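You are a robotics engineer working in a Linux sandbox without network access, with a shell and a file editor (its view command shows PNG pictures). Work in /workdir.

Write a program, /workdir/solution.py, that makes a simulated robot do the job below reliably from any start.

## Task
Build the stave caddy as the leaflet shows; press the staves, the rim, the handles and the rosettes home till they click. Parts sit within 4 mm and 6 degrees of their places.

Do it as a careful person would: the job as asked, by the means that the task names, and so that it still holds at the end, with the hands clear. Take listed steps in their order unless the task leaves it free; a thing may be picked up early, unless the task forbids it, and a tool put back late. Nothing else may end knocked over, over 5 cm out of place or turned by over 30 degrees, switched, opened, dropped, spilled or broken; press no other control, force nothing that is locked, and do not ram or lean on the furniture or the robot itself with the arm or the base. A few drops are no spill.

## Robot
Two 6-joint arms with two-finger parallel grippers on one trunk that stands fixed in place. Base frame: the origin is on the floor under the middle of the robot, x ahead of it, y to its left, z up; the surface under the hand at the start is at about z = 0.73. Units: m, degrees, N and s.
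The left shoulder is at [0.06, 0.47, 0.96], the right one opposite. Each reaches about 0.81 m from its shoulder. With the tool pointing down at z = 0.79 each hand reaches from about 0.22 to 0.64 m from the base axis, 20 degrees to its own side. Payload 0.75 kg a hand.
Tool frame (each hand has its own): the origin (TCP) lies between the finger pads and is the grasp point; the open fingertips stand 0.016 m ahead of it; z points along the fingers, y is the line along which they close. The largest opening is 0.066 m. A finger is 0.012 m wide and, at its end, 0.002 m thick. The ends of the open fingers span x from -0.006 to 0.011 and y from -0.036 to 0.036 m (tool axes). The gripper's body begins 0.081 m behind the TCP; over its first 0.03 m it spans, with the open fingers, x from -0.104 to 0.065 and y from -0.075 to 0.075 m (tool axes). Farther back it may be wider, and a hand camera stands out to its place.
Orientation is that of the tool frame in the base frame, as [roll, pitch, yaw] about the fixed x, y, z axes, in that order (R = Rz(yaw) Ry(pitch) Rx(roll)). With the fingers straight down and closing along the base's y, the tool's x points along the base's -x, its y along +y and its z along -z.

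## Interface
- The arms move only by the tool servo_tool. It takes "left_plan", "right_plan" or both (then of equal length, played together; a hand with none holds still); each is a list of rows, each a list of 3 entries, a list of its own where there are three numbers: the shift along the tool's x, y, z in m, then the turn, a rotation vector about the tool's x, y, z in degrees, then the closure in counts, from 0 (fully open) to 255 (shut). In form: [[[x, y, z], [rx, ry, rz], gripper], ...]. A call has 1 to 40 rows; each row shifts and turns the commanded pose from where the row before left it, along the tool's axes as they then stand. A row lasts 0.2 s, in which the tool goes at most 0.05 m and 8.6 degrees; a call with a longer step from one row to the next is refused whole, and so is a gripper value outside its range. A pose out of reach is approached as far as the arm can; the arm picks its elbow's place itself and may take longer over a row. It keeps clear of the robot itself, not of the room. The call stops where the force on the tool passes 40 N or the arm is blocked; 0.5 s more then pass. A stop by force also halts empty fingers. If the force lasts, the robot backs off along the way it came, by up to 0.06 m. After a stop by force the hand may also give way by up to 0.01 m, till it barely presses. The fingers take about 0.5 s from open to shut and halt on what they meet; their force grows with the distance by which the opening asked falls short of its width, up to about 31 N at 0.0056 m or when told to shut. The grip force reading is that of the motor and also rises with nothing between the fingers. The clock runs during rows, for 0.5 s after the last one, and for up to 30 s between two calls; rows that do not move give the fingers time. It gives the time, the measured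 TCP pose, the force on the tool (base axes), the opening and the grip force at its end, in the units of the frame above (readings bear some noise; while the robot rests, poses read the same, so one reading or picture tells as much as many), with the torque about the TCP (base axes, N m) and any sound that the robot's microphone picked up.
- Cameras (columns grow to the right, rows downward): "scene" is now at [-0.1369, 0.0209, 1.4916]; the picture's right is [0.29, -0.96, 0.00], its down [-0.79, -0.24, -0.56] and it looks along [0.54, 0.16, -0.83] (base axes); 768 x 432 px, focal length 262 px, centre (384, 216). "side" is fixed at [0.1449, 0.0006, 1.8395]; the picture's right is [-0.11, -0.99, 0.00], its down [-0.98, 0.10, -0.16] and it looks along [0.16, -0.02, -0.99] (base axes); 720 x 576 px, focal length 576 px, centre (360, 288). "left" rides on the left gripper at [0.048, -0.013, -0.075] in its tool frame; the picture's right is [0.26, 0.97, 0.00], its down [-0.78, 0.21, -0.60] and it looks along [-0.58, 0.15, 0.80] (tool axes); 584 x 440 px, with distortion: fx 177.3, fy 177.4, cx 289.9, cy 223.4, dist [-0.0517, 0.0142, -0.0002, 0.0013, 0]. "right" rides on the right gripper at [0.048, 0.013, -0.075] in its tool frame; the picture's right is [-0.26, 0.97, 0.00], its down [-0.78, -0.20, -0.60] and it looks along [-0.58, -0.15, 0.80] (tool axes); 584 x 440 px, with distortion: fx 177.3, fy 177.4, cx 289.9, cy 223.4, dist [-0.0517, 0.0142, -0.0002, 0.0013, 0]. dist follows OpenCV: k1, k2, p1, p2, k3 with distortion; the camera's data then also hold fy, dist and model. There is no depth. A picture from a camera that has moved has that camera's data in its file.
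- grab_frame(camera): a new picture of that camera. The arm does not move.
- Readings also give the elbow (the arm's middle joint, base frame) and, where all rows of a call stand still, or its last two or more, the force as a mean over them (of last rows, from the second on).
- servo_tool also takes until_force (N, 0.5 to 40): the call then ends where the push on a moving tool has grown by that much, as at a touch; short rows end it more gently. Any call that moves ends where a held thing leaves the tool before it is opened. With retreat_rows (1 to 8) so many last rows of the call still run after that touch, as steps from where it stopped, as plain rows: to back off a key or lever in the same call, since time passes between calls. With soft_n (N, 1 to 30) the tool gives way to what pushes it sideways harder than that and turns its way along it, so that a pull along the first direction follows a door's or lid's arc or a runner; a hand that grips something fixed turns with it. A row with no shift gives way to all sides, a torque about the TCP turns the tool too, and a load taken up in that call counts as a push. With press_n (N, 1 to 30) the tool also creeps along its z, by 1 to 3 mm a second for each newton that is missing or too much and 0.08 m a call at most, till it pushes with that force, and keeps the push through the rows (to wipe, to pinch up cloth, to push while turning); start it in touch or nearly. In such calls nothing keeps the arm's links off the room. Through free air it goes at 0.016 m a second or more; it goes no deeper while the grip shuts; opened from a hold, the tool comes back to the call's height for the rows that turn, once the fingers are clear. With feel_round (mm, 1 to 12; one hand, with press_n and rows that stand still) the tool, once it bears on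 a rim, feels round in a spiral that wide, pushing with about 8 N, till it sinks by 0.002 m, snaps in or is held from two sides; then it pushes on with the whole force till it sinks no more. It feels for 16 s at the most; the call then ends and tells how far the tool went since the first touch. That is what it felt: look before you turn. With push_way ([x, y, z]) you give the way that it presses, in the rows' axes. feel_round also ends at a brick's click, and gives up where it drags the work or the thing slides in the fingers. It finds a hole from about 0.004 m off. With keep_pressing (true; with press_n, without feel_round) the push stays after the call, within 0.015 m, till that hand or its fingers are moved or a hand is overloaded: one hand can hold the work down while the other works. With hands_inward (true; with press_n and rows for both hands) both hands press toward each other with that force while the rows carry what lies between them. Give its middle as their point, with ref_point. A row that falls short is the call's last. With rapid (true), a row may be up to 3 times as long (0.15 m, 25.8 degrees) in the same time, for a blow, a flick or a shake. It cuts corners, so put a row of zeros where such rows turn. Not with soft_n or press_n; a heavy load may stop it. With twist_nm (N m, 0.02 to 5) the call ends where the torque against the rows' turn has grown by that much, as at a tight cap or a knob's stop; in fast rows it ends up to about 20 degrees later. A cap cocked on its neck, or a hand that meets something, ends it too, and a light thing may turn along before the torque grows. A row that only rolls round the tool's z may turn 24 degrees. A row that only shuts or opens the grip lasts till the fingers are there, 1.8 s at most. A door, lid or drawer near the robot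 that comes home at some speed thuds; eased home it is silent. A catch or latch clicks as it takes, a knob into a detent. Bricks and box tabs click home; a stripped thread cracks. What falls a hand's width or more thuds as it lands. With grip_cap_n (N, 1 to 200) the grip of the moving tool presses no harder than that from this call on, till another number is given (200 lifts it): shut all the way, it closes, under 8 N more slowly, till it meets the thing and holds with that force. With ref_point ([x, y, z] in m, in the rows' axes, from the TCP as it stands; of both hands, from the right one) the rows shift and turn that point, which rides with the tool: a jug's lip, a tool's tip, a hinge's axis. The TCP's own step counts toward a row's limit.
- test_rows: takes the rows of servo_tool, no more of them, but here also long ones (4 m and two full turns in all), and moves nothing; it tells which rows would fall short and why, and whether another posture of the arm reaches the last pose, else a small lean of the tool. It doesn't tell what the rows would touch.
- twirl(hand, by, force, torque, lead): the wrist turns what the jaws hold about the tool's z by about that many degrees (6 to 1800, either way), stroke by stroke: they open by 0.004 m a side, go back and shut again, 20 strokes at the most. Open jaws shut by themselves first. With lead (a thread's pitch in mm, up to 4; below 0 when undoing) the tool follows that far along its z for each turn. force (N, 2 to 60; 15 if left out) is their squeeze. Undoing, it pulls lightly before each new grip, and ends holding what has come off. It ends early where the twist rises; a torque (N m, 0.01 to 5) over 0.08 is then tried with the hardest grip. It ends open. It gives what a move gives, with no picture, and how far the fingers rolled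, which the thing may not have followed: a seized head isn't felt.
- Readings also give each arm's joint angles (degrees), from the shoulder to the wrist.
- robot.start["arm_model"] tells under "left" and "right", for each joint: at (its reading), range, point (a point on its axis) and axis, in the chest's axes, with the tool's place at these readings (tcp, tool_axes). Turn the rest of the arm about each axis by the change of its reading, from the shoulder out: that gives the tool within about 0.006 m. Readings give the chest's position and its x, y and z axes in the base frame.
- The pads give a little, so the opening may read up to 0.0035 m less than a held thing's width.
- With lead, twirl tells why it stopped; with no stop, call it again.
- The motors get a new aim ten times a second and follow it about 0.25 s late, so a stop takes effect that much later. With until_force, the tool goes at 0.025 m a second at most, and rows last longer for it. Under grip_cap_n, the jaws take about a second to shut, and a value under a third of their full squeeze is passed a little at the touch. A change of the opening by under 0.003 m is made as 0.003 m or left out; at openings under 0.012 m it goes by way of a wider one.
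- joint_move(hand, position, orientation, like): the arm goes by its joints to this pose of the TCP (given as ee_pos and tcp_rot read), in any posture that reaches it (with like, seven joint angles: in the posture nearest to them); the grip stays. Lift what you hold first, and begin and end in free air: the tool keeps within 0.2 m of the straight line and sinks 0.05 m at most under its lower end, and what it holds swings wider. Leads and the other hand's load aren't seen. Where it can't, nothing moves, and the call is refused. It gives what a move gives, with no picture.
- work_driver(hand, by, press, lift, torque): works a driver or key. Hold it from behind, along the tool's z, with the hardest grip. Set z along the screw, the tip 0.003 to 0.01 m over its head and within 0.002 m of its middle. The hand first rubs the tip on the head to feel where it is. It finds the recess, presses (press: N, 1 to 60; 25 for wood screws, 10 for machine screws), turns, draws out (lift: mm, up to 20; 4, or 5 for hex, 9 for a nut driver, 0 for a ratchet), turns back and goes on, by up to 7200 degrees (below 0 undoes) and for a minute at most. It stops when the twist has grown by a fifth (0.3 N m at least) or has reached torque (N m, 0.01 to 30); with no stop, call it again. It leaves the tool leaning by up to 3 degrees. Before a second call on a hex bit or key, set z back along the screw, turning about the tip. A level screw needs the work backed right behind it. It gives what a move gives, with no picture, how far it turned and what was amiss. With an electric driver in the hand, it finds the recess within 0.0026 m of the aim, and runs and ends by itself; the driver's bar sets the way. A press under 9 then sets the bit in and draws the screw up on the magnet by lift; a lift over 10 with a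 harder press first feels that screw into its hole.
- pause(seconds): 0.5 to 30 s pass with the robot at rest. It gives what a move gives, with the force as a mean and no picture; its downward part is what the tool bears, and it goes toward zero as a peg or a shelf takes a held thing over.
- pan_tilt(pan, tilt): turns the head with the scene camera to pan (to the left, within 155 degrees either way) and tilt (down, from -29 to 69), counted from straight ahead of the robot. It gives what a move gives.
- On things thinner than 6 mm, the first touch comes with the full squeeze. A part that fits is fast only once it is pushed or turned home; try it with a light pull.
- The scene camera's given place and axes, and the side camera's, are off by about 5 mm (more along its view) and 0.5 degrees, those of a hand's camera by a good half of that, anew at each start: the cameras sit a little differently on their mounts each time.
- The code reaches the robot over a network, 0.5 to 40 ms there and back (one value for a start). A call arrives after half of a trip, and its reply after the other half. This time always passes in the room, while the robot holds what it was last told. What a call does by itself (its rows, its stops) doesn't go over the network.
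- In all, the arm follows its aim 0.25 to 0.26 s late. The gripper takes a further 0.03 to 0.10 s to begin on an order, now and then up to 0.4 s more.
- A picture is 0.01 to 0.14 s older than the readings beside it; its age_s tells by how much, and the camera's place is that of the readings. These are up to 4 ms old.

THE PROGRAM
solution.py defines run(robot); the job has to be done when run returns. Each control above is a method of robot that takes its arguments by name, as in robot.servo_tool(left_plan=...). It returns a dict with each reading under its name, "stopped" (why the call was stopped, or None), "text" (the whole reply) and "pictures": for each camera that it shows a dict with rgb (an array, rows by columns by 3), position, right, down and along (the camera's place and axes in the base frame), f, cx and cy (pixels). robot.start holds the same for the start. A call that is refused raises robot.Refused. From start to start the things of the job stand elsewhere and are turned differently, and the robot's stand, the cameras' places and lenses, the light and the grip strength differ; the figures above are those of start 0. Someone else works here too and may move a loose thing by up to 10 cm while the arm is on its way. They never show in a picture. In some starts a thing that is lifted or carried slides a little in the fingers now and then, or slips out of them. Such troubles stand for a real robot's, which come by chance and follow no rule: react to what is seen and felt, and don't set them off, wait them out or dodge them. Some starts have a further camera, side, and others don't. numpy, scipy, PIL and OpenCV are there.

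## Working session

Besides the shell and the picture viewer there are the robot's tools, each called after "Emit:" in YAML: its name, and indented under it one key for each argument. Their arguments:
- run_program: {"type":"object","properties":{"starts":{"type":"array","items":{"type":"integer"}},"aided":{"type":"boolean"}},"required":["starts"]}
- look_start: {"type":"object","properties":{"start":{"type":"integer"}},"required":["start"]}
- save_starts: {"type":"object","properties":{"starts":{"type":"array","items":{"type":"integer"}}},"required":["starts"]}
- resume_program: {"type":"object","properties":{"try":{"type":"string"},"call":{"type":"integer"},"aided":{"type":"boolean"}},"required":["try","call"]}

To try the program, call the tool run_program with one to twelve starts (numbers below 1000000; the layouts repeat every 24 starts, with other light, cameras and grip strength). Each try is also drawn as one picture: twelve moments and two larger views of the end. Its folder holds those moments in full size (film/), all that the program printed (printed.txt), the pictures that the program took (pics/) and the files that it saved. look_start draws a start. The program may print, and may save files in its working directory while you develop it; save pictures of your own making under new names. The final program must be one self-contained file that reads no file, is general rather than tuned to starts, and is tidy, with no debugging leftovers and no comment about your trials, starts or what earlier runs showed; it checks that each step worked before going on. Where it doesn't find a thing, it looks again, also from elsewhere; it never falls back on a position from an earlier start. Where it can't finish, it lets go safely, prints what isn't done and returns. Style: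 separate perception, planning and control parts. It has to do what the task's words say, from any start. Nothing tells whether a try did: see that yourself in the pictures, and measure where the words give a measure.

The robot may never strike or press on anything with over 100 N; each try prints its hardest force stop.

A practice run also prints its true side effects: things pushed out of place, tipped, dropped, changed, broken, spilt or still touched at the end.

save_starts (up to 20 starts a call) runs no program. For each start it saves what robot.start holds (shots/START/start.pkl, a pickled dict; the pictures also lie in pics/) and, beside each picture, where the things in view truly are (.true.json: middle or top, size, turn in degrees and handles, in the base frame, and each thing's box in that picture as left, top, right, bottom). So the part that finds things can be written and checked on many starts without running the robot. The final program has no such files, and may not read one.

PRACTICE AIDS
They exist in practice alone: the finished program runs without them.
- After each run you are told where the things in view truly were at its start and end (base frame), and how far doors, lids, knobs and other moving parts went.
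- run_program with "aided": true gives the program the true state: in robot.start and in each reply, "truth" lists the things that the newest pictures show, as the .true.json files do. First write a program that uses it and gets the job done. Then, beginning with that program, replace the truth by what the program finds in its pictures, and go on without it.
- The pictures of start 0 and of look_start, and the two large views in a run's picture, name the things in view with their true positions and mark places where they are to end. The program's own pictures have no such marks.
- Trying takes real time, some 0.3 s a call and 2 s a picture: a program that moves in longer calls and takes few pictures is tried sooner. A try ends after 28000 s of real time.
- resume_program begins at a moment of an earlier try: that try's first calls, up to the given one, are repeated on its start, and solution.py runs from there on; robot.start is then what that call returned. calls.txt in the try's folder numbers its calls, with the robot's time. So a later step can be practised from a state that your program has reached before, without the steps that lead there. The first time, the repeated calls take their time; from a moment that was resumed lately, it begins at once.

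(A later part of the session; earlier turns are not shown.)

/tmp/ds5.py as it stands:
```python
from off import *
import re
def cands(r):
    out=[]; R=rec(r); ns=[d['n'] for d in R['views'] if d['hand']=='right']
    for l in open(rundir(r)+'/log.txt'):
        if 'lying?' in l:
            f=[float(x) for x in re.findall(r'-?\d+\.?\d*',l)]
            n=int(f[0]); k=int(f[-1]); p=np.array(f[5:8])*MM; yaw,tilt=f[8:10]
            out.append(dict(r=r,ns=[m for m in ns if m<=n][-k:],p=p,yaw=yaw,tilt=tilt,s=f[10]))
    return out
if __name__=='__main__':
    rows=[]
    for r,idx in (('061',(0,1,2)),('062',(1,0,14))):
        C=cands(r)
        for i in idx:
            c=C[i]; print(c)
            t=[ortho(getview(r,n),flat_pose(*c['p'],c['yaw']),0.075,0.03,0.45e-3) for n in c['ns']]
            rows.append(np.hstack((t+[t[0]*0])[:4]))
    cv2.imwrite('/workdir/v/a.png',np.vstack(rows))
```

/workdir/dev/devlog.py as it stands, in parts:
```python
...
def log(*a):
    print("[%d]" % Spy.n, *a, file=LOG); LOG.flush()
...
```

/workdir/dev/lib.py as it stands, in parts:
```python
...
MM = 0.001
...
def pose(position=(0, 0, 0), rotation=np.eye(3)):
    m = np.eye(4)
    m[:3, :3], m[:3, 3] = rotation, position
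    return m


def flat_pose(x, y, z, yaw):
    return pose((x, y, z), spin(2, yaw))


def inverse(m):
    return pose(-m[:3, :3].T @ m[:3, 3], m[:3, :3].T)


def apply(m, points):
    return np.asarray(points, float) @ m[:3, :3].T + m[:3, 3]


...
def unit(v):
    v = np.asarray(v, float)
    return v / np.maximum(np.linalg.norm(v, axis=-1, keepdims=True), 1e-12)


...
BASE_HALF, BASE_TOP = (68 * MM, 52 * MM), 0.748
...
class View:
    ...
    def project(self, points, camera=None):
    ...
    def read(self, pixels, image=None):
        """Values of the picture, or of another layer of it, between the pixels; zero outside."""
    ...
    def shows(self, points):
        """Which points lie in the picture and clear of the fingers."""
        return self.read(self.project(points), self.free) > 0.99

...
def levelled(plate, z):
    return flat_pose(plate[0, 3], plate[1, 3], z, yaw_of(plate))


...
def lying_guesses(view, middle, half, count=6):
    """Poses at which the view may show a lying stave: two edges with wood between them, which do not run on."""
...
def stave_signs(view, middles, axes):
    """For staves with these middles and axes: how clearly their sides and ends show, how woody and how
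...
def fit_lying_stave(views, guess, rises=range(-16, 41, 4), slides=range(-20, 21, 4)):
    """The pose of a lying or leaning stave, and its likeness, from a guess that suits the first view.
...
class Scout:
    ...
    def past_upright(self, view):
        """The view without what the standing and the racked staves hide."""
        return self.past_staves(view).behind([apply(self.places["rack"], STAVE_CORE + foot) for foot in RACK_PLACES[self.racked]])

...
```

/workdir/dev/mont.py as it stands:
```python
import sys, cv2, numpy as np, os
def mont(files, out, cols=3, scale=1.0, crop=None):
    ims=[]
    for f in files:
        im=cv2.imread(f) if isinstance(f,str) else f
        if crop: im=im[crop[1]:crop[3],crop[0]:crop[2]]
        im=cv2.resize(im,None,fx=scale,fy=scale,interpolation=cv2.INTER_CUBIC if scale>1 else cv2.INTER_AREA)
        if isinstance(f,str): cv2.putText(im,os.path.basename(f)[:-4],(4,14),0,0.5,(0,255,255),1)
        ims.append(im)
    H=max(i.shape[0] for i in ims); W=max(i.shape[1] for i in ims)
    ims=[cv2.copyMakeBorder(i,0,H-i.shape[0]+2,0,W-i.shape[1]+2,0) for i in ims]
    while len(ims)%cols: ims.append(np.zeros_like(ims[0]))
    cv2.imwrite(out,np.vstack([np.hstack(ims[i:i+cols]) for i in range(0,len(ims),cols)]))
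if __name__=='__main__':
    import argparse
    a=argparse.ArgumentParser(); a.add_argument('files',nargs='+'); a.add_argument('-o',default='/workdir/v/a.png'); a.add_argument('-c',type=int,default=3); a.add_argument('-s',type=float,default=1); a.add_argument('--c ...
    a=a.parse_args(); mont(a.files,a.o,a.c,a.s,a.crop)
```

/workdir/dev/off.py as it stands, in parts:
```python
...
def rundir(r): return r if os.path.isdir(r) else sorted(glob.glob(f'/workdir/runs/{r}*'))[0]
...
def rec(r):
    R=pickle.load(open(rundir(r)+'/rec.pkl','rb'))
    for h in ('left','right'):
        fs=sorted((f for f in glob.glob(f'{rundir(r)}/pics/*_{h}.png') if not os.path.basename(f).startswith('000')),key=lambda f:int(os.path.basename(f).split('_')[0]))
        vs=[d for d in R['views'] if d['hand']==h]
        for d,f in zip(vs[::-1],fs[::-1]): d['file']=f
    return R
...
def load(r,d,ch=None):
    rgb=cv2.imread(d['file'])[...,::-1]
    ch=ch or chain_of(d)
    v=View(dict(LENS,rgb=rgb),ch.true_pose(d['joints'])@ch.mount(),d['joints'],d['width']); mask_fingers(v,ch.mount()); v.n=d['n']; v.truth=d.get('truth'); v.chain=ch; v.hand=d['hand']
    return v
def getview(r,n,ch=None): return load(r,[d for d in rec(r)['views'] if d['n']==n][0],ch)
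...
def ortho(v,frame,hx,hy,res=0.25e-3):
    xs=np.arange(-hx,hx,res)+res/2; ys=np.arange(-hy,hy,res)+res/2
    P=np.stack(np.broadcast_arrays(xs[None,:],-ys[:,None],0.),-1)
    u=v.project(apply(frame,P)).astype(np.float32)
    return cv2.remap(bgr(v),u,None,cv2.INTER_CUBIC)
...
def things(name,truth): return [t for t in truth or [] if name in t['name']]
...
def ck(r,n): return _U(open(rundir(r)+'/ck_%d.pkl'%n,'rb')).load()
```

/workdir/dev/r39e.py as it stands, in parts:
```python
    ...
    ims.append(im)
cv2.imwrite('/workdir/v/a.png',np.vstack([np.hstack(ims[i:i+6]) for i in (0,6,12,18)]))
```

Emit:
run_program:
  starts: [45,47,49,51,52,54,58,62]
  aided: true

```text
start 45: the program ran to its end; ended at 525 s after 323 calls; force stops 0; side effects: none; picture: runs/063_start45/film.png
truly, at the start (base frame, m): drilled caddy base middle [0.544, -0.046, 0.739], turned -64.0 degrees; lining pad middle [0.399, -0.43, 0.745], turned 2.0 degrees; plaited band middle [0.569, 0.152, 0.747], turned 76.0 degrees; plaited band middle [0.404, 0.354, 0.747], turned -89.0 degrees; plaited band middle [0.592, 0.325, 0.747], turned -154.0 degrees; plaited band middle [0.389, 0.193, 0.747], turned -12.0 degrees; wooden stave middle [0.585, -0.236, 0.786], turned -93.0 degrees; wooden stave middle [0.583, -0.286, 0.786], turned -93.0 degrees; wooden stave middle [0.58, -0.336, 0.786], turned -93.0 degrees; wooden stave middle [0.578, -0.386, 0.786], turned -93.0 degrees; wooden stave middle [0.575, -0.436, 0.786], turned -93.0 degrees; wooden stave middle [0.63, -0.238, 0.786], turned -93.0 degrees; wooden stave middle [0.628, -0.288, 0.786], turned -93.0 degrees; wooden stave middle [0.625, -0.338, 0.786], turned -93.0 degrees; wooden stave middle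 [0.623, -0.388, 0.786], turned -93.0 degrees; wooden stave middle [0.62, -0.438, 0.786], turned -93.0 degrees
truly, at the end (base frame, m): drilled caddy base middle [0.358, -0.022, 0.739], turned -10.0 degrees; lining pad middle [0.358, -0.022, 0.755], turned -10.0 degrees; plaited band middle [0.569, 0.152, 0.747], turned 76.0 degrees; plaited band middle [0.404, 0.354, 0.747], turned -89.0 degrees; plaited band middle [0.592, 0.325, 0.747], turned -154.0 degrees; plaited band middle [0.389, 0.193, 0.747], turned -12.0 degrees; wooden stave middle [0.4, 0.009, 0.784], turned -58.0 degrees; wooden stave middle [0.414, -0.013, 0.784], turned -24.0 degrees; wooden stave middle [0.457, -0.234, 0.756], turned -95.0 degrees; wooden stave middle [0.365, 0.016, 0.784], turned -50.0 degrees; wooden stave middle [0.329, 0.022, 0.784], turned -45.0 degrees; wooden stave middle [0.43, -0.024, 0.754], turned 87.0 degrees; wooden stave middle [0.339, -0.018, 0.766], turned -121.0 degrees; wooden stave middle [0.625, -0.338, 0.786], turned -93.0 degrees; wooden stave middle [0.623, -0.388, 0.786], turned -93.0 degrees; wooden stave middle [0.62, -0.438, 0.786], turned -93.0 degrees

start 47: the program ran to its end; ended at 557 s after 340 calls; force stops 0; side effects: none; picture: runs/063_start47/film.png
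truly, at the start (base frame, m): drilled caddy base middle [0.563, -0.002, 0.739], turned 15.0 degrees; lining pad middle [0.449, -0.475, 0.745], turned 132.0 degrees; plaited band middle [0.594, 0.187, 0.747], turned -3.0 degrees; plaited band middle [0.41, 0.345, 0.747], turned -90.0 degrees; plaited band middle [0.641, 0.336, 0.747], turned -2.0 degrees; plaited band middle [0.41, 0.185, 0.747], turned -90.0 degrees; wooden stave middle [0.555, -0.235, 0.786], turned -82.0 degrees; wooden stave middle [0.562, -0.284, 0.786], turned -82.0 degrees; wooden stave middle [0.568, -0.334, 0.786], turned -82.0 degrees; wooden stave middle [0.575, -0.383, 0.786], turned -82.0 degrees; wooden stave middle [0.582, -0.433, 0.786], turned -82.0 degrees; wooden stave middle [0.6, -0.229, 0.786], turned -82.0 degrees; wooden stave middle [0.606, -0.278, 0.786], turned -82.0 degrees; wooden stave middle [0.613, -0.328, 0.786], turned -82.0 degrees; wooden stave middle [0.62, -0.377, 0.786], turned -82.0 degrees; wooden stave middle [0.626, -0.427, 0.786], turned -82.0 degrees
truly, at the end (base frame, m): drilled caddy base middle [0.356, -0.036, 0.739], turned -3.0 degrees; lining pad middle [0.355, -0.037, 0.755], turned 177.0 degrees; plaited band middle [0.594, 0.187, 0.747], turned -3.0 degrees; plaited band middle [0.41, 0.345, 0.747], turned -90.0 degrees; plaited band middle [0.641, 0.336, 0.747], turned -2.0 degrees; plaited band middle [0.41, 0.185, 0.747], turned -90.0 degrees; wooden stave middle [0.394, 0.0, 0.784], turned -53.0 degrees; wooden stave middle [0.411, -0.021, 0.784], turned -20.0 degrees; wooden stave middle [0.468, -0.272, 0.756], turned -96.0 degrees; wooden stave middle [0.358, 0.002, 0.784], turned -45.0 degrees; wooden stave middle [0.322, 0.004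, 0.784], turned -20.0 degrees; wooden stave middle [0.485, -0.013, 0.735], turned 146.0 degrees; wooden stave middle [0.434, -0.062, 0.752], turned 115.0 degrees; wooden stave middle [0.613, -0.328, 0.786], turned -82.0 degrees; wooden stave middle [0.62, -0.377, 0.786], turned -82.0 degrees; wooden stave middle [0.626, -0.427, 0.786], turned -82.0 degrees

start 49: the program ran to its end; ended at 692 s after 402 calls; force stops 0; side effects: none; picture: runs/063_start49/film.png
truly, at the start (base frame, m): drilled caddy base middle [0.292, 0.07, 0.739], turned -88.0 degrees; lining pad middle [0.211, -0.334, 0.745], turned -157.0 degrees; plaited band middle [0.438, 0.236, 0.747], turned 107.0 degrees; plaited band middle [0.24, 0.413, 0.747], turned 176.0 degrees; plaited band middle [0.42, 0.445, 0.747], turned -90.0 degrees; plaited band middle [0.28, 0.247, 0.747], turned -117.0 degrees; wooden stave middle [0.425, -0.125, 0.786], turned -90.0 degrees; wooden stave middle [0.425, -0.175, 0.786], turned -90.0 degrees; wooden stave middle [0.425, -0.225, 0.786], turned -90.0 degrees; wooden stave middle [0.425, -0.275, 0.786], turned -90.0 degrees; wooden stave middle [0.425, -0.325, 0.786], turned -90.0 degrees; wooden stave middle [0.47, -0.125, 0.786], turned -90.0 degrees; wooden stave middle [0.47, -0.175, 0.786], turned -90.0 degrees; wooden stave middle [0.47, -0.225, 0.786], turned -90.0 degrees; wooden stave middle [0.47, -0.275, 0.786], turned -90.0 degrees; wooden stave middle [0.47, -0.325, 0.786], turned -90.0 degrees
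truly, at the end (base frame, m): drilled caddy base middle [0.31, 0.0, 0.739], turned -14.0 degrees; lining pad middle [0.31, -0.001, 0.755], turned 166.0 degrees; plaited band middle [0.438, 0.236, 0.747], turned 107.0 degrees; plaited band middle [0.24, 0.413, 0.747], turned 176.0 degrees; plaited band middle [0.42, 0.445, 0.747], turned -90.0 degrees; plaited band middle [0.28, 0.247, 0.747], turned -117.0 degrees; wooden stave middle [0.355, 0.028, 0.784], turned -75.0 degrees; wooden stave middle [0.32, 0.037, 0.784], turned -69.0 degrees; wooden stave middle [0.385, -0.051, 0.739], turned 146.0 degrees; wooden stave middle [0.367, 0.004, 0.784], turned -32.0 degrees; wooden stave middle [0.285, 0.046, 0.784], turned -44.0 degrees; wooden stave middle [0.193, -0.055, 0.734], turned 55.0 degrees; wooden stave middle [0.168, 0.001, 0.735], turned 26.0 degrees; wooden stave middle [0.472, -0.244, 0.786], turned -91.0 degrees; wooden stave middle [0.471, -0.294, 0.786], turned -91.0 degrees; wooden stave middle [0.471, -0.344, 0.786], turned -91.0 degrees

start 51: the program ran to its end; ended at 586 s after 359 calls; force stops 0; side effects: none; picture: runs/063_start51/film.png
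truly, at the start (base frame, m): drilled caddy base middle [0.406, 0.079, 0.739], turned 166.0 degrees; lining pad middle [0.273, -0.351, 0.745], turned -129.0 degrees; plaited band middle [0.449, 0.247, 0.747], turned -78.0 degrees; plaited band middle [0.291, 0.429, 0.747], turned -84.0 degrees; plaited band middle [0.524, 0.453, 0.747], turned -90.0 degrees; plaited band middle [0.307, 0.27, 0.747], turned -84.0 degrees; wooden stave middle [0.482, -0.12, 0.786], turned -91.0 degrees; wooden stave middle [0.48, -0.17, 0.786], turned -91.0 degrees; wooden stave middle [0.479, -0.22, 0.786], turned -91.0 degrees; wooden stave middle [0.478, -0.27, 0.786], turned -91.0 degrees; wooden stave middle [0.477, -0.32, 0.786], turned -91.0 degrees; wooden stave middle [0.527, -0.121, 0.786], turned -91.0 degrees; wooden stave middle [0.525, -0.171, 0.786], turned -91.0 degrees; wooden stave middle [0.524, -0.221, 0.786], turned -91.0 degrees; wooden stave middle [0.523, -0.271, 0.786], turned -91.0 degrees; wooden stave middle [0.522, -0.321, 0.786], turned -91.0 degrees
truly, at the end (base frame, m): drilled caddy base middle [0.313, 0.015, 0.739], turned 165.0 degrees; lining pad middle [0.312, 0.015, 0.755], turned 165.0 degrees; plaited band middle [0.449, 0.247, 0.747], turned -78.0 degrees; plaited band middle [0.291, 0.429, 0.747], turned -84.0 degrees; plaited band middle [0.524, 0.453, 0.747], turned -90.0 degrees; plaited band middle [0.307, 0.27, 0.747], turned -84.0 degrees; wooden stave middle [0.357, 0.042, 0.784], turned -80.0 degrees; wooden stave middle [0.322, 0.051, 0.784], turned -70.0 degrees; wooden stave middle [0.361, -0.119, 0.756], turned -99.0 degrees; wooden stave middle [0.369, 0.018, 0.784], turned -36.0 degrees; wooden stave middle [0.287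, 0.061, 0.784], turned -46.0 degrees; wooden stave middle [0.284, -0.033, 0.757], turned -8.0 degrees; wooden stave middle [0.248, 0.023, 0.757], turned 98.0 degrees; wooden stave middle [0.524, -0.221, 0.786], turned -91.0 degrees; wooden stave middle [0.523, -0.271, 0.786], turned -91.0 degrees; wooden stave middle [0.522, -0.321, 0.786], turned -91.0 degrees

start 52: the program ran to its end; ended at 539 s after 328 calls; force stops 0; side effects: none; picture: runs/063_start52/film.png
truly, at the start (base frame, m): drilled caddy base middle [0.461, 0.054, 0.739], turned -151.0 degrees; lining pad middle [0.393, -0.372, 0.745], turned 45.0 degrees; plaited band middle [0.577, 0.27, 0.747], turned 144.0 degrees; plaited band middle [0.413, 0.43, 0.747], turned 171.0 degrees; plaited band middle [0.57, 0.445, 0.747], turned -90.0 degrees; plaited band middle [0.376, 0.266, 0.747], turned 41.0 degrees; wooden stave middle [0.558, -0.146, 0.786], turned -90.0 degrees; wooden stave middle [0.559, -0.196, 0.786], turned -90.0 degrees; wooden stave middle [0.559, -0.246, 0.786], turned -90.0 degrees; wooden stave middle [0.559, -0.296, 0.786], turned -90.0 degrees; wooden stave middle [0.559, -0.346, 0.786], turned -90.0 degrees; wooden stave middle [0.603, -0.145, 0.786], turned -90.0 degrees; wooden stave middle [0.604, -0.195, 0.786], turned -90.0 degrees; wooden stave middle [0.604, -0.245, 0.786], turned -90.0 degrees; wooden stave middle [0.604, -0.295, 0.786], turned -90.0 degrees; wooden stave middle [0.604, -0.345, 0.786], turned -90.0 degrees
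truly, at the end (base frame, m): drilled caddy base middle [0.349, -0.012, 0.739], turned 171.0 degrees; lining pad middle [0.348, -0.013, 0.755], turned -9.0 degrees; plaited band middle [0.577, 0.27, 0.747], turned 144.0 degrees; plaited band middle [0.413, 0.43, 0.747], turned 171.0 degrees; plaited band middle [0.57, 0.445, 0.747], turned -90.0 degrees; plaited band middle [0.376, 0.266, 0.747], turned 41.0 degrees; wooden stave middle [0.39, 0.02, 0.784], turned -78.0 degrees; wooden stave middle [0.405, -0.003, 0.784], turned -38.0 degrees; wooden stave middle [0.559, -0.246, 0.786], turned -88.0 degrees; wooden stave middle [0.354, 0.025, 0.784], turned -52.0 degrees; wooden stave middle [0.319, 0.031, 0.784], turned -45.0 degrees; wooden stave middle [0.421, -0.061, 0.749], turned -149.0 degrees; wooden stave middle [0.468, -0.076, 0.735], turned 85.0 degrees; wooden stave middle [0.604, -0.245, 0.786], turned -90.0 degrees; wooden stave middle [0.604, -0.295, 0.786], turned -90.0 degrees; wooden stave middle [0.604, -0.345, 0.786], turned -90.0 degrees

start 54: the program ran to its end; ended at 665 s after 404 calls; force stops 0; side effects: none; picture: runs/063_start54/film.png
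truly, at the start (base frame, m): drilled caddy base middle [0.468, 0.02, 0.739], turned -149.0 degrees; lining pad middle [0.33, -0.36, 0.745], turned -90.0 degrees; plaited band middle [0.539, 0.218, 0.747], turned -88.0 degrees; plaited band middle [0.33, 0.407, 0.747], turned 7.0 degrees; plaited band middle [0.536, 0.387, 0.747], turned -94.0 degrees; plaited band middle [0.366, 0.228, 0.747], turned -176.0 degrees; wooden stave middle [0.525, -0.175, 0.786], turned -90.0 degrees; wooden stave middle [0.525, -0.225, 0.786], turned -90.0 degrees; wooden stave middle [0.525, -0.275, 0.786], turned -90.0 degrees; wooden stave middle [0.525, -0.325, 0.786], turned -90.0 degrees; wooden stave middle [0.525, -0.375, 0.786], turned -90.0 degrees; wooden stave middle [0.57, -0.175, 0.786], turned -90.0 degrees; wooden stave middle [0.57, -0.225, 0.786], turned -90.0 degrees; wooden stave middle [0.57, -0.275, 0.786], turned -90.0 degrees; wooden stave middle [0.57, -0.325, 0.786], turned -90.0 degrees; wooden stave middle [0.57, -0.375, 0.786], turned -90.0 degrees
truly, at the end (base frame, m): drilled caddy base middle [0.311, -0.019, 0.739], turned 166.0 degrees; lining pad middle [0.312, -0.024, 0.755], turned 169.0 degrees; plaited band middle [0.539, 0.218, 0.747], turned -88.0 degrees; plaited band middle [0.33, 0.407, 0.747], turned 7.0 degrees; plaited band middle [0.536, 0.387, 0.747], turned -94.0 degrees; plaited band middle [0.366, 0.228, 0.747], turned -176.0 degrees; wooden stave middle [0.355, 0.01, 0.784], turned -74.0 degrees; wooden stave middle [0.32, 0.018, 0.784], turned -53.0 degrees; wooden stave middle [0.308, 0.013, 0.783], turned 148.0 degrees; wooden stave middle [0.368, -0.014, 0.784], turned -16.0 degrees; wooden stave middle [0.245, 0.086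, 0.734], turned 133.0 degrees; wooden stave middle [0.508, -0.19, 0.757], turned -71.0 degrees; wooden stave middle [0.3, -0.022, 0.766], turned -120.0 degrees; wooden stave middle [0.57, -0.275, 0.786], turned -90.0 degrees; wooden stave middle [0.57, -0.325, 0.786], turned -90.0 degrees; wooden stave middle [0.57, -0.375, 0.786], turned -90.0 degrees

start 58: the program ran to its end; ended at 571 s after 339 calls; force stops 0; side effects: sb stave5 on the floor; picture: runs/063_start58/film.png
truly, at the start (base frame, m): drilled caddy base middle [0.48, 0.038, 0.739], turned 35.0 degrees; lining pad middle [0.324, -0.313, 0.745], turned -87.0 degrees; plaited band middle [0.524, 0.275, 0.747], turned -88.0 degrees; plaited band middle [0.358, 0.428, 0.747], turned -88.0 degrees; plaited band middle [0.518, 0.435, 0.747], turned -88.0 degrees; plaited band middle [0.364, 0.268, 0.747], turned -88.0 degrees; wooden stave middle [0.508, -0.117, 0.786], turned -87.0 degrees; wooden stave middle [0.511, -0.167, 0.786], turned -87.0 degrees; wooden stave middle [0.514, -0.217, 0.786], turned -87.0 degrees; wooden stave middle [0.516, -0.267, 0.786], turned -87.0 degrees; wooden stave middle [0.519, -0.317, 0.786], turned -87.0 degrees; wooden stave middle [0.553, -0.115, 0.786], turned -87.0 degrees; wooden stave middle [0.556, -0.165, 0.786], turned -87.0 degrees; wooden stave middle [0.559, -0.215, 0.786], turned -87.0 degrees; wooden stave middle [0.561, -0.265, 0.786], turned -87.0 degrees; wooden stave middle [0.564, -0.315, 0.786], turned -87.0 degrees
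truly, at the end (base frame, m): drilled caddy base middle [0.312, 0.005, 0.739], turned -5.0 degrees; lining pad middle [0.312, 0.005, 0.755], turned 175.0 degrees; plaited band middle [0.524, 0.275, 0.747], turned -88.0 degrees; plaited band middle [0.358, 0.428, 0.747], turned -88.0 degrees; plaited band middle [0.518, 0.435, 0.747], turned -88.0 degrees; plaited band middle [0.364, 0.268, 0.747], turned -88.0 degrees; wooden stave middle [0.351, 0.04, 0.784], turned -75.0 degrees; wooden stave middle [0.367, 0.018, 0.784], turned -46.0 degrees; wooden stave middle [0.135, 0.15, 0.05], turned 110.0 degrees; wooden stave middle [0.315, 0.043, 0.784], turned -39.0 degrees; wooden stave middle [0.28, 0.046, 0.784], turned -46.0 degrees; wooden stave middle [0.337, 0.128, 0.005], turned 100.0 degrees; wooden stave middle [0.379, 0.001, 0.755], turned -83.0 degrees; wooden stave middle [0.559, -0.215, 0.786], turned -87.0 degrees; wooden stave middle [0.561, -0.265, 0.786], turned -87.0 degrees; wooden stave middle [0.564, -0.315, 0.786], turned -87.0 degrees

start 62: the program ran to its end; ended at 507 s after 304 calls; force stops 0; side effects: none; picture: runs/063_start62/film.png
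truly, at the start (base frame, m): drilled caddy base middle [0.355, -0.015, 0.739], turned -12.0 degrees; lining pad middle [0.27, -0.456, 0.745], turned 74.0 degrees; plaited band middle [0.474, 0.198, 0.747], turned -87.0 degrees; plaited band middle [0.28, 0.354, 0.747], turned -154.0 degrees; plaited band middle [0.466, 0.358, 0.747], turned -87.0 degrees; plaited band middle [0.315, 0.189, 0.747], turned -87.0 degrees; wooden stave middle [0.478, -0.217, 0.786], turned -89.0 degrees; wooden stave middle [0.478, -0.267, 0.786], turned -89.0 degrees; wooden stave middle [0.479, -0.317, 0.786], turned -89.0 degrees; wooden stave middle [0.479, -0.367, 0.786], turned -89.0 degrees; wooden stave middle [0.48, -0.417, 0.786], turned -89.0 degrees; wooden stave middle [0.523, -0.217, 0.786], turned -89.0 degrees; wooden stave middle [0.523, -0.267, 0.786], turned -89.0 degrees; wooden stave middle [0.524, -0.317, 0.786], turned -89.0 degrees; wooden stave middle [0.524, -0.367, 0.786], turned -89.0 degrees; wooden stave middle [0.525, -0.417, 0.786], turned -89.0 degrees
truly, at the end (base frame, m): drilled caddy base middle [0.306, -0.02, 0.739], turned -13.0 degrees; lining pad middle [0.306, -0.021, 0.755], turned -13.0 degrees; plaited band middle [0.474, 0.198, 0.747], turned -87.0 degrees; plaited band middle [0.28, 0.354, 0.747], turned -154.0 degrees; plaited band middle [0.466, 0.358, 0.747], turned -87.0 degrees; plaited band middle [0.315, 0.189, 0.747], turned -87.0 degrees; wooden stave middle [0.35, 0.009, 0.784], turned -63.0 degrees; wooden stave middle [0.315, 0.017, 0.784], turned -50.0 degrees; wooden stave middle [0.437, -0.144, 0.734], turned -71.0 degrees; wooden stave middle [0.363, -0.015, 0.784], turned -27.0 degrees; wooden stave middle [0.279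, 0.025, 0.784], turned -42.0 degrees; wooden stave middle [0.199, 0.066, 0.735], turned -152.0 degrees; wooden stave middle [0.305, -0.018, 0.81], turned -41.0 degrees; wooden stave middle [0.524, -0.317, 0.786], turned -89.0 degrees; wooden stave middle [0.524, -0.367, 0.786], turned -89.0 degrees; wooden stave middle [0.525, -0.417, 0.786], turned -89.0 degrees
```

```bash
cd /workdir/runs; for d in 0[2-6]*; do [ -f $d/log.txt ] || continue; grep -q "^\[[0-9]*\] case" $d/log.txt && continue; n=$(grep -c "TROUBLE.*left the tool" $d/log.txt); last=$(grep "checkpoint" $d/log.txt | grep -v "trouble\|low" | awk '{print $3}' | sort | uniq -c | awk '{printf "%s%s ",$1,substr($2,1,3)}'); ev=$(awk '/checkpoint (ready|centred|pad|stave|band|rim|handle|rosette)/{c=$3; k[c]++} /TROUBLE.*left the tool/{printf "%s(after %s%d) ",$1,c,k[c]}' $d/log.txt); echo "${d/_start/:} $last $ev"; done | awk '{k=split($0,a,"after"); if (k>1) print; else c++} END{print c" without"}' | cut -c1-200; ls -d 0[2-6]* | cut -c1-3 | uniq -c | awk '$1>3' | tr '\n' ' '
```

```text
020:0 1cen 1pad 1rea 9sta  [249](after stave1) 
030:9 4ban 1ban  [507](after band1) [572](after band3) 
031:23 4ban 1ban  [584](after band1) 
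032:23 1job  [685](after 0) 
035:11 1ban 1che 1pad 10sta  [591](after band1) 
040:13 1ban 1cen 1goo 1hun 1pad 10sta  [482](after band1) 
043:0 1cen 1pad 9sta  [94](after pad1) 
043:16 4ban 1cen 2han 1pad 1rim 1ros 10sta  [600](after band3) [648](after band4) 
043:22 1cen 1pad 10sta  [479](after stave10) 
043:3 4ban 1cen 2han 1pad 1rim 10sta  [374](after stave10) 
046:46 1cen 1goo 1hun 1pad 10sta  [86](after centred1) 
050:35 4ban 1cen 2han 1pad 1rim 2ros 10sta  [479](after band1) 
67 without
      6 035       8 040      10 043      10 046      12 050       8 063 
```

```bash
cd /workdir/dev; cat > /tmp/dt0.py <<'EOF'
from off import *
import re
S=[]
for d in sorted(glob.glob('/workdir/runs/063_*')):
    R=rec(d); ns=[v['n'] for v in R['views'] if v['hand']=='right']; c=max(int(f.split('_')[-1][:-4]) for f in glob.glob(d+'/ck_*')); job=ck(d,c)
    V={v['n']:v for v in R['views']}
    b=things('base',V[max(n for n in ns if n<=c)]['truth'])[0]; off=job.places['base'][:3,3]-np.array([*b['centre'][:2],BASE_TOP])
    T={}
    for n in ns:
        if n>c:
            for t in things('stave',V[n]['truth']):
                if t['tilt']>15 and t['centre'][2]>0.7: T[tuple(np.round(t['centre'],2))]=(np.array(t['centre'])+off,t['tilt'])
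    for l in open(d+'/log.txt'):
        if '] over' in l or '] close' in l:
            f=[float(x) for x in re.findall(r'-?\d+\.?\d*',l)]; n,k=int(f[0]),int(f[-1])
            if k: S.append(dict(r=d,ck=c,kind=l.split()[1],spot=np.array(f[1:-1])*MM,ns=[m for m in ns if m<=n][-k:],true=list(T.values()),off=off))
pickle.dump(S,open('/tmp/dt.pkl','wb'))
rows=[]
for s in S:
    if s['kind']=='close' and s['spot'][2]>0.7:
        t=[ortho(getview(s['r'],n),pose(s['spot']+s['off']),0.062,0.062,0.6e-3) for n in s['ns'][:1]]
        cv2.putText(t[0],s['r'][-2:]+' %d'%len(s['ns']),(2,14),0,0.5,(255,0,0),1); rows+=t
rows+=[rows[0]*0]*(-len(rows)%6)
cv2.imwrite('/workdir/v/a.png',np.vstack([np.hstack(rows[k:k+6]) for k in range(0,len(rows),6)])); print(len(S),len(rows))
EOF
./py /tmp/dt0.py
```

```text
69 24
```

View /workdir/v/a.png

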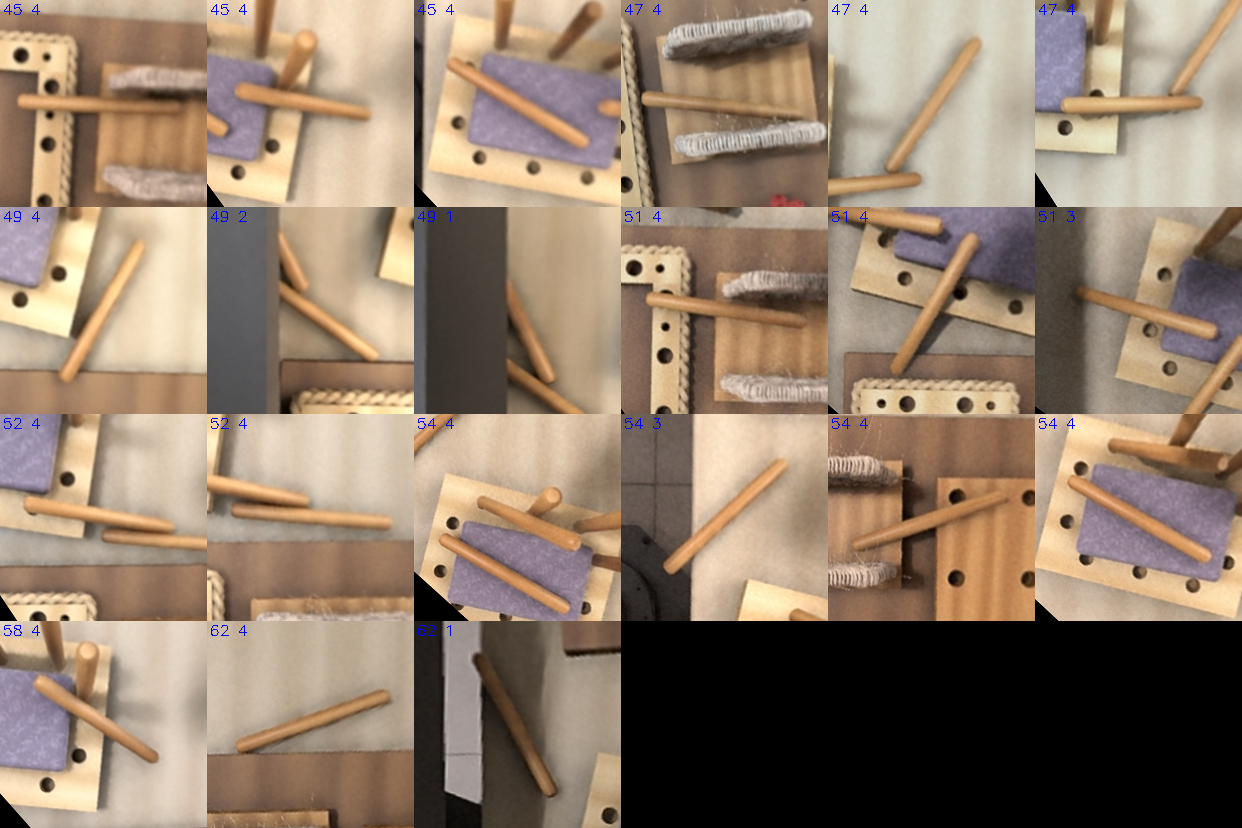

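```bash
cd /workdir/dev; cat > /tmp/dt1.py <<'EOF'
import sys; sys.path.insert(0,'/tmp')
from off import *
S=pickle.load(open('/tmp/dt.pkl','rb'))
def views_of(s):
    job=ck(s['r'],s['ck']); return [job.past_upright(getview(s['r'],n)) for n in s['ns']]
def one(s):
    V=views_of(s); out=[]
    for k in range(len(V)):
        for g in lying_guesses(V[k],s['spot'],0.18 if s['kind']=='over' else 0.1,5):
            p,sc=fit_lying_stave(V[k:]+V[:k],g)
            e=min([apply(inverse(p),c) for c,_ in s['true']],key=np.linalg.norm)
            out.append((p,sc,e))
    return out
if __name__=='__main__':
    from multiprocessing import Pool
    with Pool(2) as p: R=p.map(one,S)
    pickle.dump(R,open('/tmp/dt1.pkl','wb'))
    for s,o in zip(S,R):
        if s['kind']=='close':
            c=s['spot']+s['off']; o=[x for x in o if np.linalg.norm(x[0][:3,3]-c)<0.03]
            b=max(o,key=lambda x:x[1]) if o else None
            ov=[round(max([x[1] for x in o2 if np.linalg.norm(x[0][:3,3]-c)<0.012],default=0),2) for s2,o2 in zip(S,R) if s2['r']==s['r'] and s2['kind']=='over' and np.abs(s2['spot']-c[:2]).max()<0.15]
            print(s['r'][-2:],len(s['ns']),b and (round(float(b[1]),2),(b[2]*1000).round(1)),'over',np.array(ov))
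EOF
time ./py /tmp/dt1.py
```

```text
45 4 (0.35, array([-3.3, -1.3, -0.3])) over [0.33 0.  ]
45 4 (0.38, array([-1.6, -0.9, -1.4])) over [0.33 0.   0.36]
45 4 (0.44, array([-0.3,  0.1, -3.1])) over [0.43 0.37]
47 4 (0.21, array([-1.9, -1.6, -0.3])) over [0.29 0.   0.  ]
47 4 (0.41, array([-0.4,  1.6,  0.5])) over [0.42 0.43 0.41]
47 4 (0.38, array([ 0.7,  0.6, -0.6])) over [0.35 0.38 0.34 0.45]
49 4 (0.39, array([-0.2, -0.5, -1.7])) over [0.34 0.4  0.39]
49 2 (0.26, array([ 6.4, -0.4, -7.4])) over [0]
49 1 (0.21, array([18.8, -0.1, -3.8])) over [0 0]
51 4 (0.32, array([-0.1,  0.1,  0.4])) over [0.2  0.42 0.   0.  ]
51 4 (0.39, array([-0.3,  0.4, -1. ])) over [0.44 0.47]
51 3 (0.36, array([-0.3,  1. , -0. ])) over [0.38 0.  ]
52 4 (0.32, array([-0.8, -0.4, -1.9])) over [0.32 0.34 0.  ]
52 4 (0.42, array([ 0.4,  0. , -0. ])) over [0.39 0.43 0.42]
54 4 (0.3, array([ 3.4,  1.7, 15.4])) over [0 0]
54 3 (0.51, array([-0.9,  0.4, -1.1])) over [0.5  0.51]
54 4 (0.3, array([3.1, 1.6, 0.5])) over [0.26 0.23]
54 4 (0.49, array([ 1. , -0.8, -1.8])) over [0.47 0.45 0.  ]
58 4 (0.42, array([ 0.1, -0.7, -1.6])) over [0.48 0.44 0.   0.45]
62 4 (0.44, array([-1.6, -1.2, -1.4])) over [0.4  0.44 0.46]
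62 1 (0.48, array([ 11.7,   1.4, -17.2])) over [0.48 0.57]
real	3m35.801s
user	6m36.213s
sys	0m2.991s
```

```bash
cd /workdir/dev; cat > /tmp/dt2.py <<'EOF'
import sys; sys.path.insert(0,'/tmp')
from dt1 import *
from ds5 import cands
R=pickle.load(open('/tmp/dt1.pkl','rb'))
AL=np.r_[-54,np.arange(-42,43,7),54]; AS=np.array([-7,-3.3,-1.5,0,1.5,3.3,7])
def patch(v,p):
    m,ax=p[:3,3],p[:3,0]; c=m+AL[:,None]*MM*ax; side=unit(np.cross(ax,c-v.eye))
    P=c[:,None]+AS[None,:,None]*MM*side[:,None]
    return np.where(v.shows(P)[...,None],np.log(v.read(v.project(P))+15),np.nan)
def get(a):
    s,o=a; V=views_of(s); out=[]
    for p,sc,e in o:
        t=np.linalg.norm(e)<0.006; f=np.linalg.norm(e[1:])>0.012 or abs(e[0])>0.09
        if (t or f) and sc>0.15: out.append(dict(t=t,sc=sc,kind=s['kind'],r=s['r'],p=p,ns=s['ns'],patch=np.array([patch(v,p) for v in V]),signs=np.array([stave_signs(v,p[None,:3,3],p[None,:3,0]) for v in V])[...,0]))
    return out
def get2(c):
    job=ck(c['r'],int(glob.glob(rundir(c['r'])+'/ck_*')[0].split('_')[-1][:-4])); V=[job.past_upright(getview(c['r'],n)) for n in c['ns']]
    p,sc=fit_lying_stave(V,flat_pose(*c['p'],c['yaw']),range(-8,9,4)); t=np.linalg.norm(c['p'][:2]-(0.25,0.115))<0.01
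    if np.linalg.norm(c['p'][:2]-(0.379,0.044))<0.02: return []
    return [dict(t=t,sc=sc,kind='close',r=c['r'],p=p,ns=c['ns'],patch=np.array([patch(v,p) for v in V]),signs=np.array([stave_signs(v,p[None,:3,3],p[None,:3,0]) for v in V])[...,0])]
if __name__=='__main__':
    from multiprocessing import Pool
    with Pool(2) as p: F=sum(p.map(get,list(zip(S,R)))+p.map(get2,cands('061')[:30]+cands('062')[:40]),[])
    pickle.dump(F,open('/tmp/dt2.pkl','wb')); print(len(F),sum(f['t'] for f in F))
EOF
./py /tmp/dt2.py; cat > /tmp/dt3.py <<'EOF'
from off import *
import warnings; warnings.simplefilter('ignore')
F=pickle.load(open('/tmp/dt2.pkl','rb'))
def feats(f):
    P=f['patch']; core=np.nanmean(P[:,:,2:5],2); body=core[:,1:-1]
    c=np.nanmedian(body,(0,1)); L=P.mean(-1)
    mid=np.nanmean(L[:,1:-1,2:5],2)
    sat=lambda d,s: d/(d+s)
    sh=np.nanmedian(mid-0.5*(L[:,1:-1,1]+L[:,1:-1,5])); shm=min(np.nanmedian(mid-L[:,1:-1,1]),np.nanmedian(mid-L[:,1:-1,5]))
    side=[np.nanmean(sat(np.linalg.norm(body-P[:,1:-1,k],axis=-1),0.2)) for k in (0,6)]
    ends=[np.nanmean(sat(np.linalg.norm(core[:,a]-core[:,b],axis=-1),0.2)) for a,b in ((0,1),(-1,-2))]
    chroma=np.stack([body[...,0]-body[...,1],body[...,1]-body[...,2]],-1)
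    cs=np.nanmean(np.linalg.norm(chroma-np.nanmedian(chroma,(0,1)),axis=-1))
    ls=np.nanmean(np.abs(np.diff(body.mean(-1),axis=1)))
    bright=np.nanmedian(mid-np.minimum(L[:,1:-1,0],L[:,1:-1,6]))
    return dict(sc=f['sc'],rg=c[0]-c[1],gb=c[1]-c[2],sh=sh,shm=shm,side=min(side),ends=np.nan_to_num(np.min(ends)),cs=cs,ls=ls,bright=bright,seen=np.isfinite(body).mean())
X=[feats(f) for f in F]; T=np.array([f['t'] for f in F]); sc=np.array([f['sc'] for f in F])
if __name__=='__main__':
  for k in X[0]:
    v=np.array([x[k] for x in X]); print('%6s'%k,'true',np.nanpercentile(v[T],[0,3,10,50,90,97,100]).round(3).tolist(),' false',np.nanpercentile(v[~T&(sc>0.28)],[3,10,50,90,97]).round(3).tolist())
  print((~T&(sc>0.28)).sum())
EOF
./py /tmp/dt3.py
```

```text
921 233
    sc true [0.15, 0.211, 0.272, 0.405, 0.471, 0.494, 0.569]  false [0.281, 0.288, 0.328, 0.38, 0.417]
    rg true [0.119, 0.182, 0.214, 0.277, 0.312, 0.321, 0.335]  false [0.198, 0.215, 0.26, 0.341, 0.375]
    gb true [0.237, 0.278, 0.294, 0.342, 0.376, 0.389, 0.395]  false [0.181, 0.196, 0.308, 0.379, 0.407]
    sh true [-0.202, 0.004, 0.053, 0.135, 0.186, 0.237, 0.268]  false [-0.25, -0.2, -0.021, 0.129, 0.226]
   shm true [-0.462, -0.279, -0.197, -0.022, 0.082, 0.137, 0.2]  false [-0.368, -0.309, -0.123, 0.047, 0.111]
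  side true [0.468, 0.575, 0.604, 0.66, 0.722, 0.746, 0.782]  false [0.527, 0.564, 0.729, 0.823, 0.835]
  ends true [0.0, 0.0, 0.375, 0.646, 0.718, 0.736, 0.747]  false [0.048, 0.144, 0.472, 0.77, 0.829]
    cs true [0.016, 0.019, 0.02, 0.031, 0.052, 0.081, 0.1]  false [0.012, 0.013, 0.023, 0.092, 0.106]
    ls true [0.016, 0.018, 0.021, 0.032, 0.062, 0.077, 0.2]  false [0.006, 0.019, 0.055, 0.093, 0.11]
bright true [-0.561, -0.1, -0.033, 0.244, 0.576, 0.725, 0.782]  false [-0.63, -0.587, -0.184, 0.702, 0.895]
  seen true [0.635, 0.712, 0.812, 1.0, 1.0, 1.0, 1.0]  false [0.619, 0.712, 1.0, 1.0, 1.0]
141
```

```bash
cd /workdir/dev; cat > /tmp/dt4.py <<'EOF'
import sys; sys.path.insert(0,'/tmp')
from dt3 import *
def rep(name,s):
    c=np.array([f['kind']=='close' for f in F])
    print('%-28s'%name,'true',np.percentile(s[T],[3,10,25,50]).round(2),'close',np.percentile(s[T&c],[3,10,25]).round(2),'false',np.percentile(s[~T],[90,97,99,100]).round(2),'close',np.percentile(s[~T&c],[97,99,100]).round(2),'recall@max',(s[T]>np.percentile(s[~T],99.5)).mean().round(2))
G={k:np.nan_to_num(np.array([x[k] for x in X])) for k in X[0]}
sg=np.array([(f['signs'][:,:3]*f['signs'][:,3:]).sum(0)/max(f['signs'][:,3].sum(),0.6*len(f['signs'])) for f in F]); G['out'],G['wood'],G['even']=sg.T
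rep('sc',G['sc'])
cl=lambda v,a,b: np.clip((v-a)/(b-a),0,1)
rep('sc*sh',G['sc']*cl(G['sh'],-0.05,0.1))
rep('sc*sh*ends',G['sc']*cl(G['sh'],-0.05,0.1)*cl(G['ends'],-0.3,0.6))
rep('sc*sh*bright',G['sc']*cl(G['sh'],-0.05,0.1)*cl(G['bright'],-0.4,0))
rep('sc*sh*cs',G['sc']*cl(G['sh'],-0.05,0.1)*cl(G['cs'],0.14,0.05))
rep('sc*sh*gb',G['sc']*cl(G['sh'],-0.05,0.1)*cl(G['gb']-G['rg'],-0.04,0.02))
rep('sc*sh*gb*ls',G['sc']*cl(G['sh'],-0.05,0.1)*cl(G['gb']-G['rg'],-0.04,0.02)*cl(G['ls'],0.14,0.04))
s=G['sc']*cl(G['sh'],-0.05,0.1)*cl(G['gb']-G['rg'],-0.04,0.02)
rows=[]
for i in np.argsort(-s*~T)[:12]:
    f=F[i]; print(f['r'][-2:],f['kind'],(f['p'][:3,3]*1000).round(),round(s[i],2),{k:round(float(G[k][i]),2) for k in ('sc','rg','gb','sh','ends','cs','ls','bright')})
    rows.append(ortho(getview(f['r'],f['ns'][0]),levelled(f['p'],f['p'][2,3]),0.075,0.03,0.45e-3))
cv2.imwrite('/workdir/v/a.png',np.vstack([np.hstack(rows[k:k+4]) for k in (0,4,8)]))
EOF
./py /tmp/dt4.py
```

```text
sc                           true [0.21 0.27 0.33 0.4 ] close [0.19 0.27 0.31] false [0.33 0.37 0.39 0.48] close [0.38 0.41 0.48] recall@max 0.33
sc*sh                        true [0.12 0.22 0.29 0.36] close [0.12 0.24 0.3 ] false [0.18 0.27 0.37 0.48] close [0.27 0.37 0.48] recall@max 0.39
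sc*sh*ends                   true [0.1  0.15 0.25 0.34] close [0.09 0.15 0.25] false [0.13 0.22 0.29 0.48] close [0.18 0.31 0.48] recall@max 0.55
sc*sh*bright                 true [0.11 0.2  0.29 0.36] close [0.11 0.24 0.29] false [0.18 0.27 0.37 0.48] close [0.27 0.37 0.48] recall@max 0.39
sc*sh*cs                     true [0.09 0.18 0.29 0.36] close [0.08 0.16 0.3 ] false [0.17 0.27 0.37 0.48] close [0.27 0.37 0.48] recall@max 0.39
sc*sh*gb                     true [0.12 0.22 0.29 0.36] close [0.12 0.24 0.3 ] false [0.15 0.21 0.26 0.48] close [0.25 0.37 0.48] recall@max 0.79
sc*sh*gb*ls                  true [0.1  0.18 0.27 0.35] close [0.09 0.18 0.27] false [0.09 0.18 0.22 0.38] close [0.21 0.31 0.38] recall@max 0.8
62 close [209.  62. 754.] 0.48 {'sc': 0.48, 'rg': 0.3, 'gb': 0.32, 'sh': 0.15, 'ends': 0.68, 'cs': 0.02, 'ls': 0.07, 'bright': 0.53}
61 close [473. 170. 738.] 0.43 {'sc': 0.43, 'rg': 0.22, 'gb': 0.29, 'sh': 0.14, 'ends': 0.37, 'cs': 0.02, 'ls': 0.05, 'bright': 1.03}
51 over [265. 258. 753.] 0.3 {'sc': 0.36, 'rg': 0.23, 'gb': 0.24, 'sh': 0.25, 'ends': 0.0, 'cs': 0.01, 'ls': 0.04, 'bright': 0.47}
49 close [206. -55. 752.] 0.29 {'sc': 0.29, 'rg': 0.3, 'gb': 0.41, 'sh': 0.26, 'ends': 0.66, 'cs': 0.03, 'ls': 0.06, 'bright': 0.54}
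61 close [310. 156. 737.] 0.28 {'sc': 0.4, 'rg': 0.22, 'gb': 0.3, 'sh': 0.06, 'ends': 0.21, 'cs': 0.01, 'ls': 0.05, 'bright': 0.69}
54 over [ 429. -345.  741.] 0.27 {'sc': 0.29, 'rg': 0.31, 'gb': 0.4, 'sh': 0.09, 'ends': 0.69, 'cs': 0.04, 'ls': 0.05, 'bright': 0.46}
49 over [ 360. -197.  753.] 0.27 {'sc': 0.27, 'rg': 0.28, 'gb': 0.34, 'sh': 0.11, 'ends': 0.78, 'cs': 0.06, 'ls': 0.13, 'bright': 0.37}
49 over [ 359. -199.  758.] 0.26 {'sc': 0.26, 'rg': 0.24, 'gb': 0.27, 'sh': 0.2, 'ends': 0.0, 'cs': 0.05, 'ls': 0.1, 'bright': 0.42}
61 close [311. 156. 737.] 0.25 {'sc': 0.38, 'rg': 0.23, 'gb': 0.3, 'sh': 0.05, 'ends': 0.19, 'cs': 0.01, 'ls': 0.06, 'bright': 0.69}
62 over [268. 189. 750.] 0.25 {'sc': 0.28, 'rg': 0.26, 'gb': 0.27, 'sh': 0.28, 'ends': 0.0, 'cs': 0.03, 'ls': 0.08, 'bright': 0.39}
62 over [476. 134. 737.] 0.25 {'sc': 0.39, 'rg': 0.22, 'gb': 0.22, 'sh': 0.11, 'ends': 0.47, 'cs': 0.01, 'ls': 0.07, 'bright': 0.96}
54 close [318.   9. 772.] 0.24 {'sc': 0.27, 'rg': 0.31, 'gb': 0.4, 'sh': 0.09, 'ends': 0.0, 'cs': 0.11, 'ls': 0.06, 'bright': -0.03}
```

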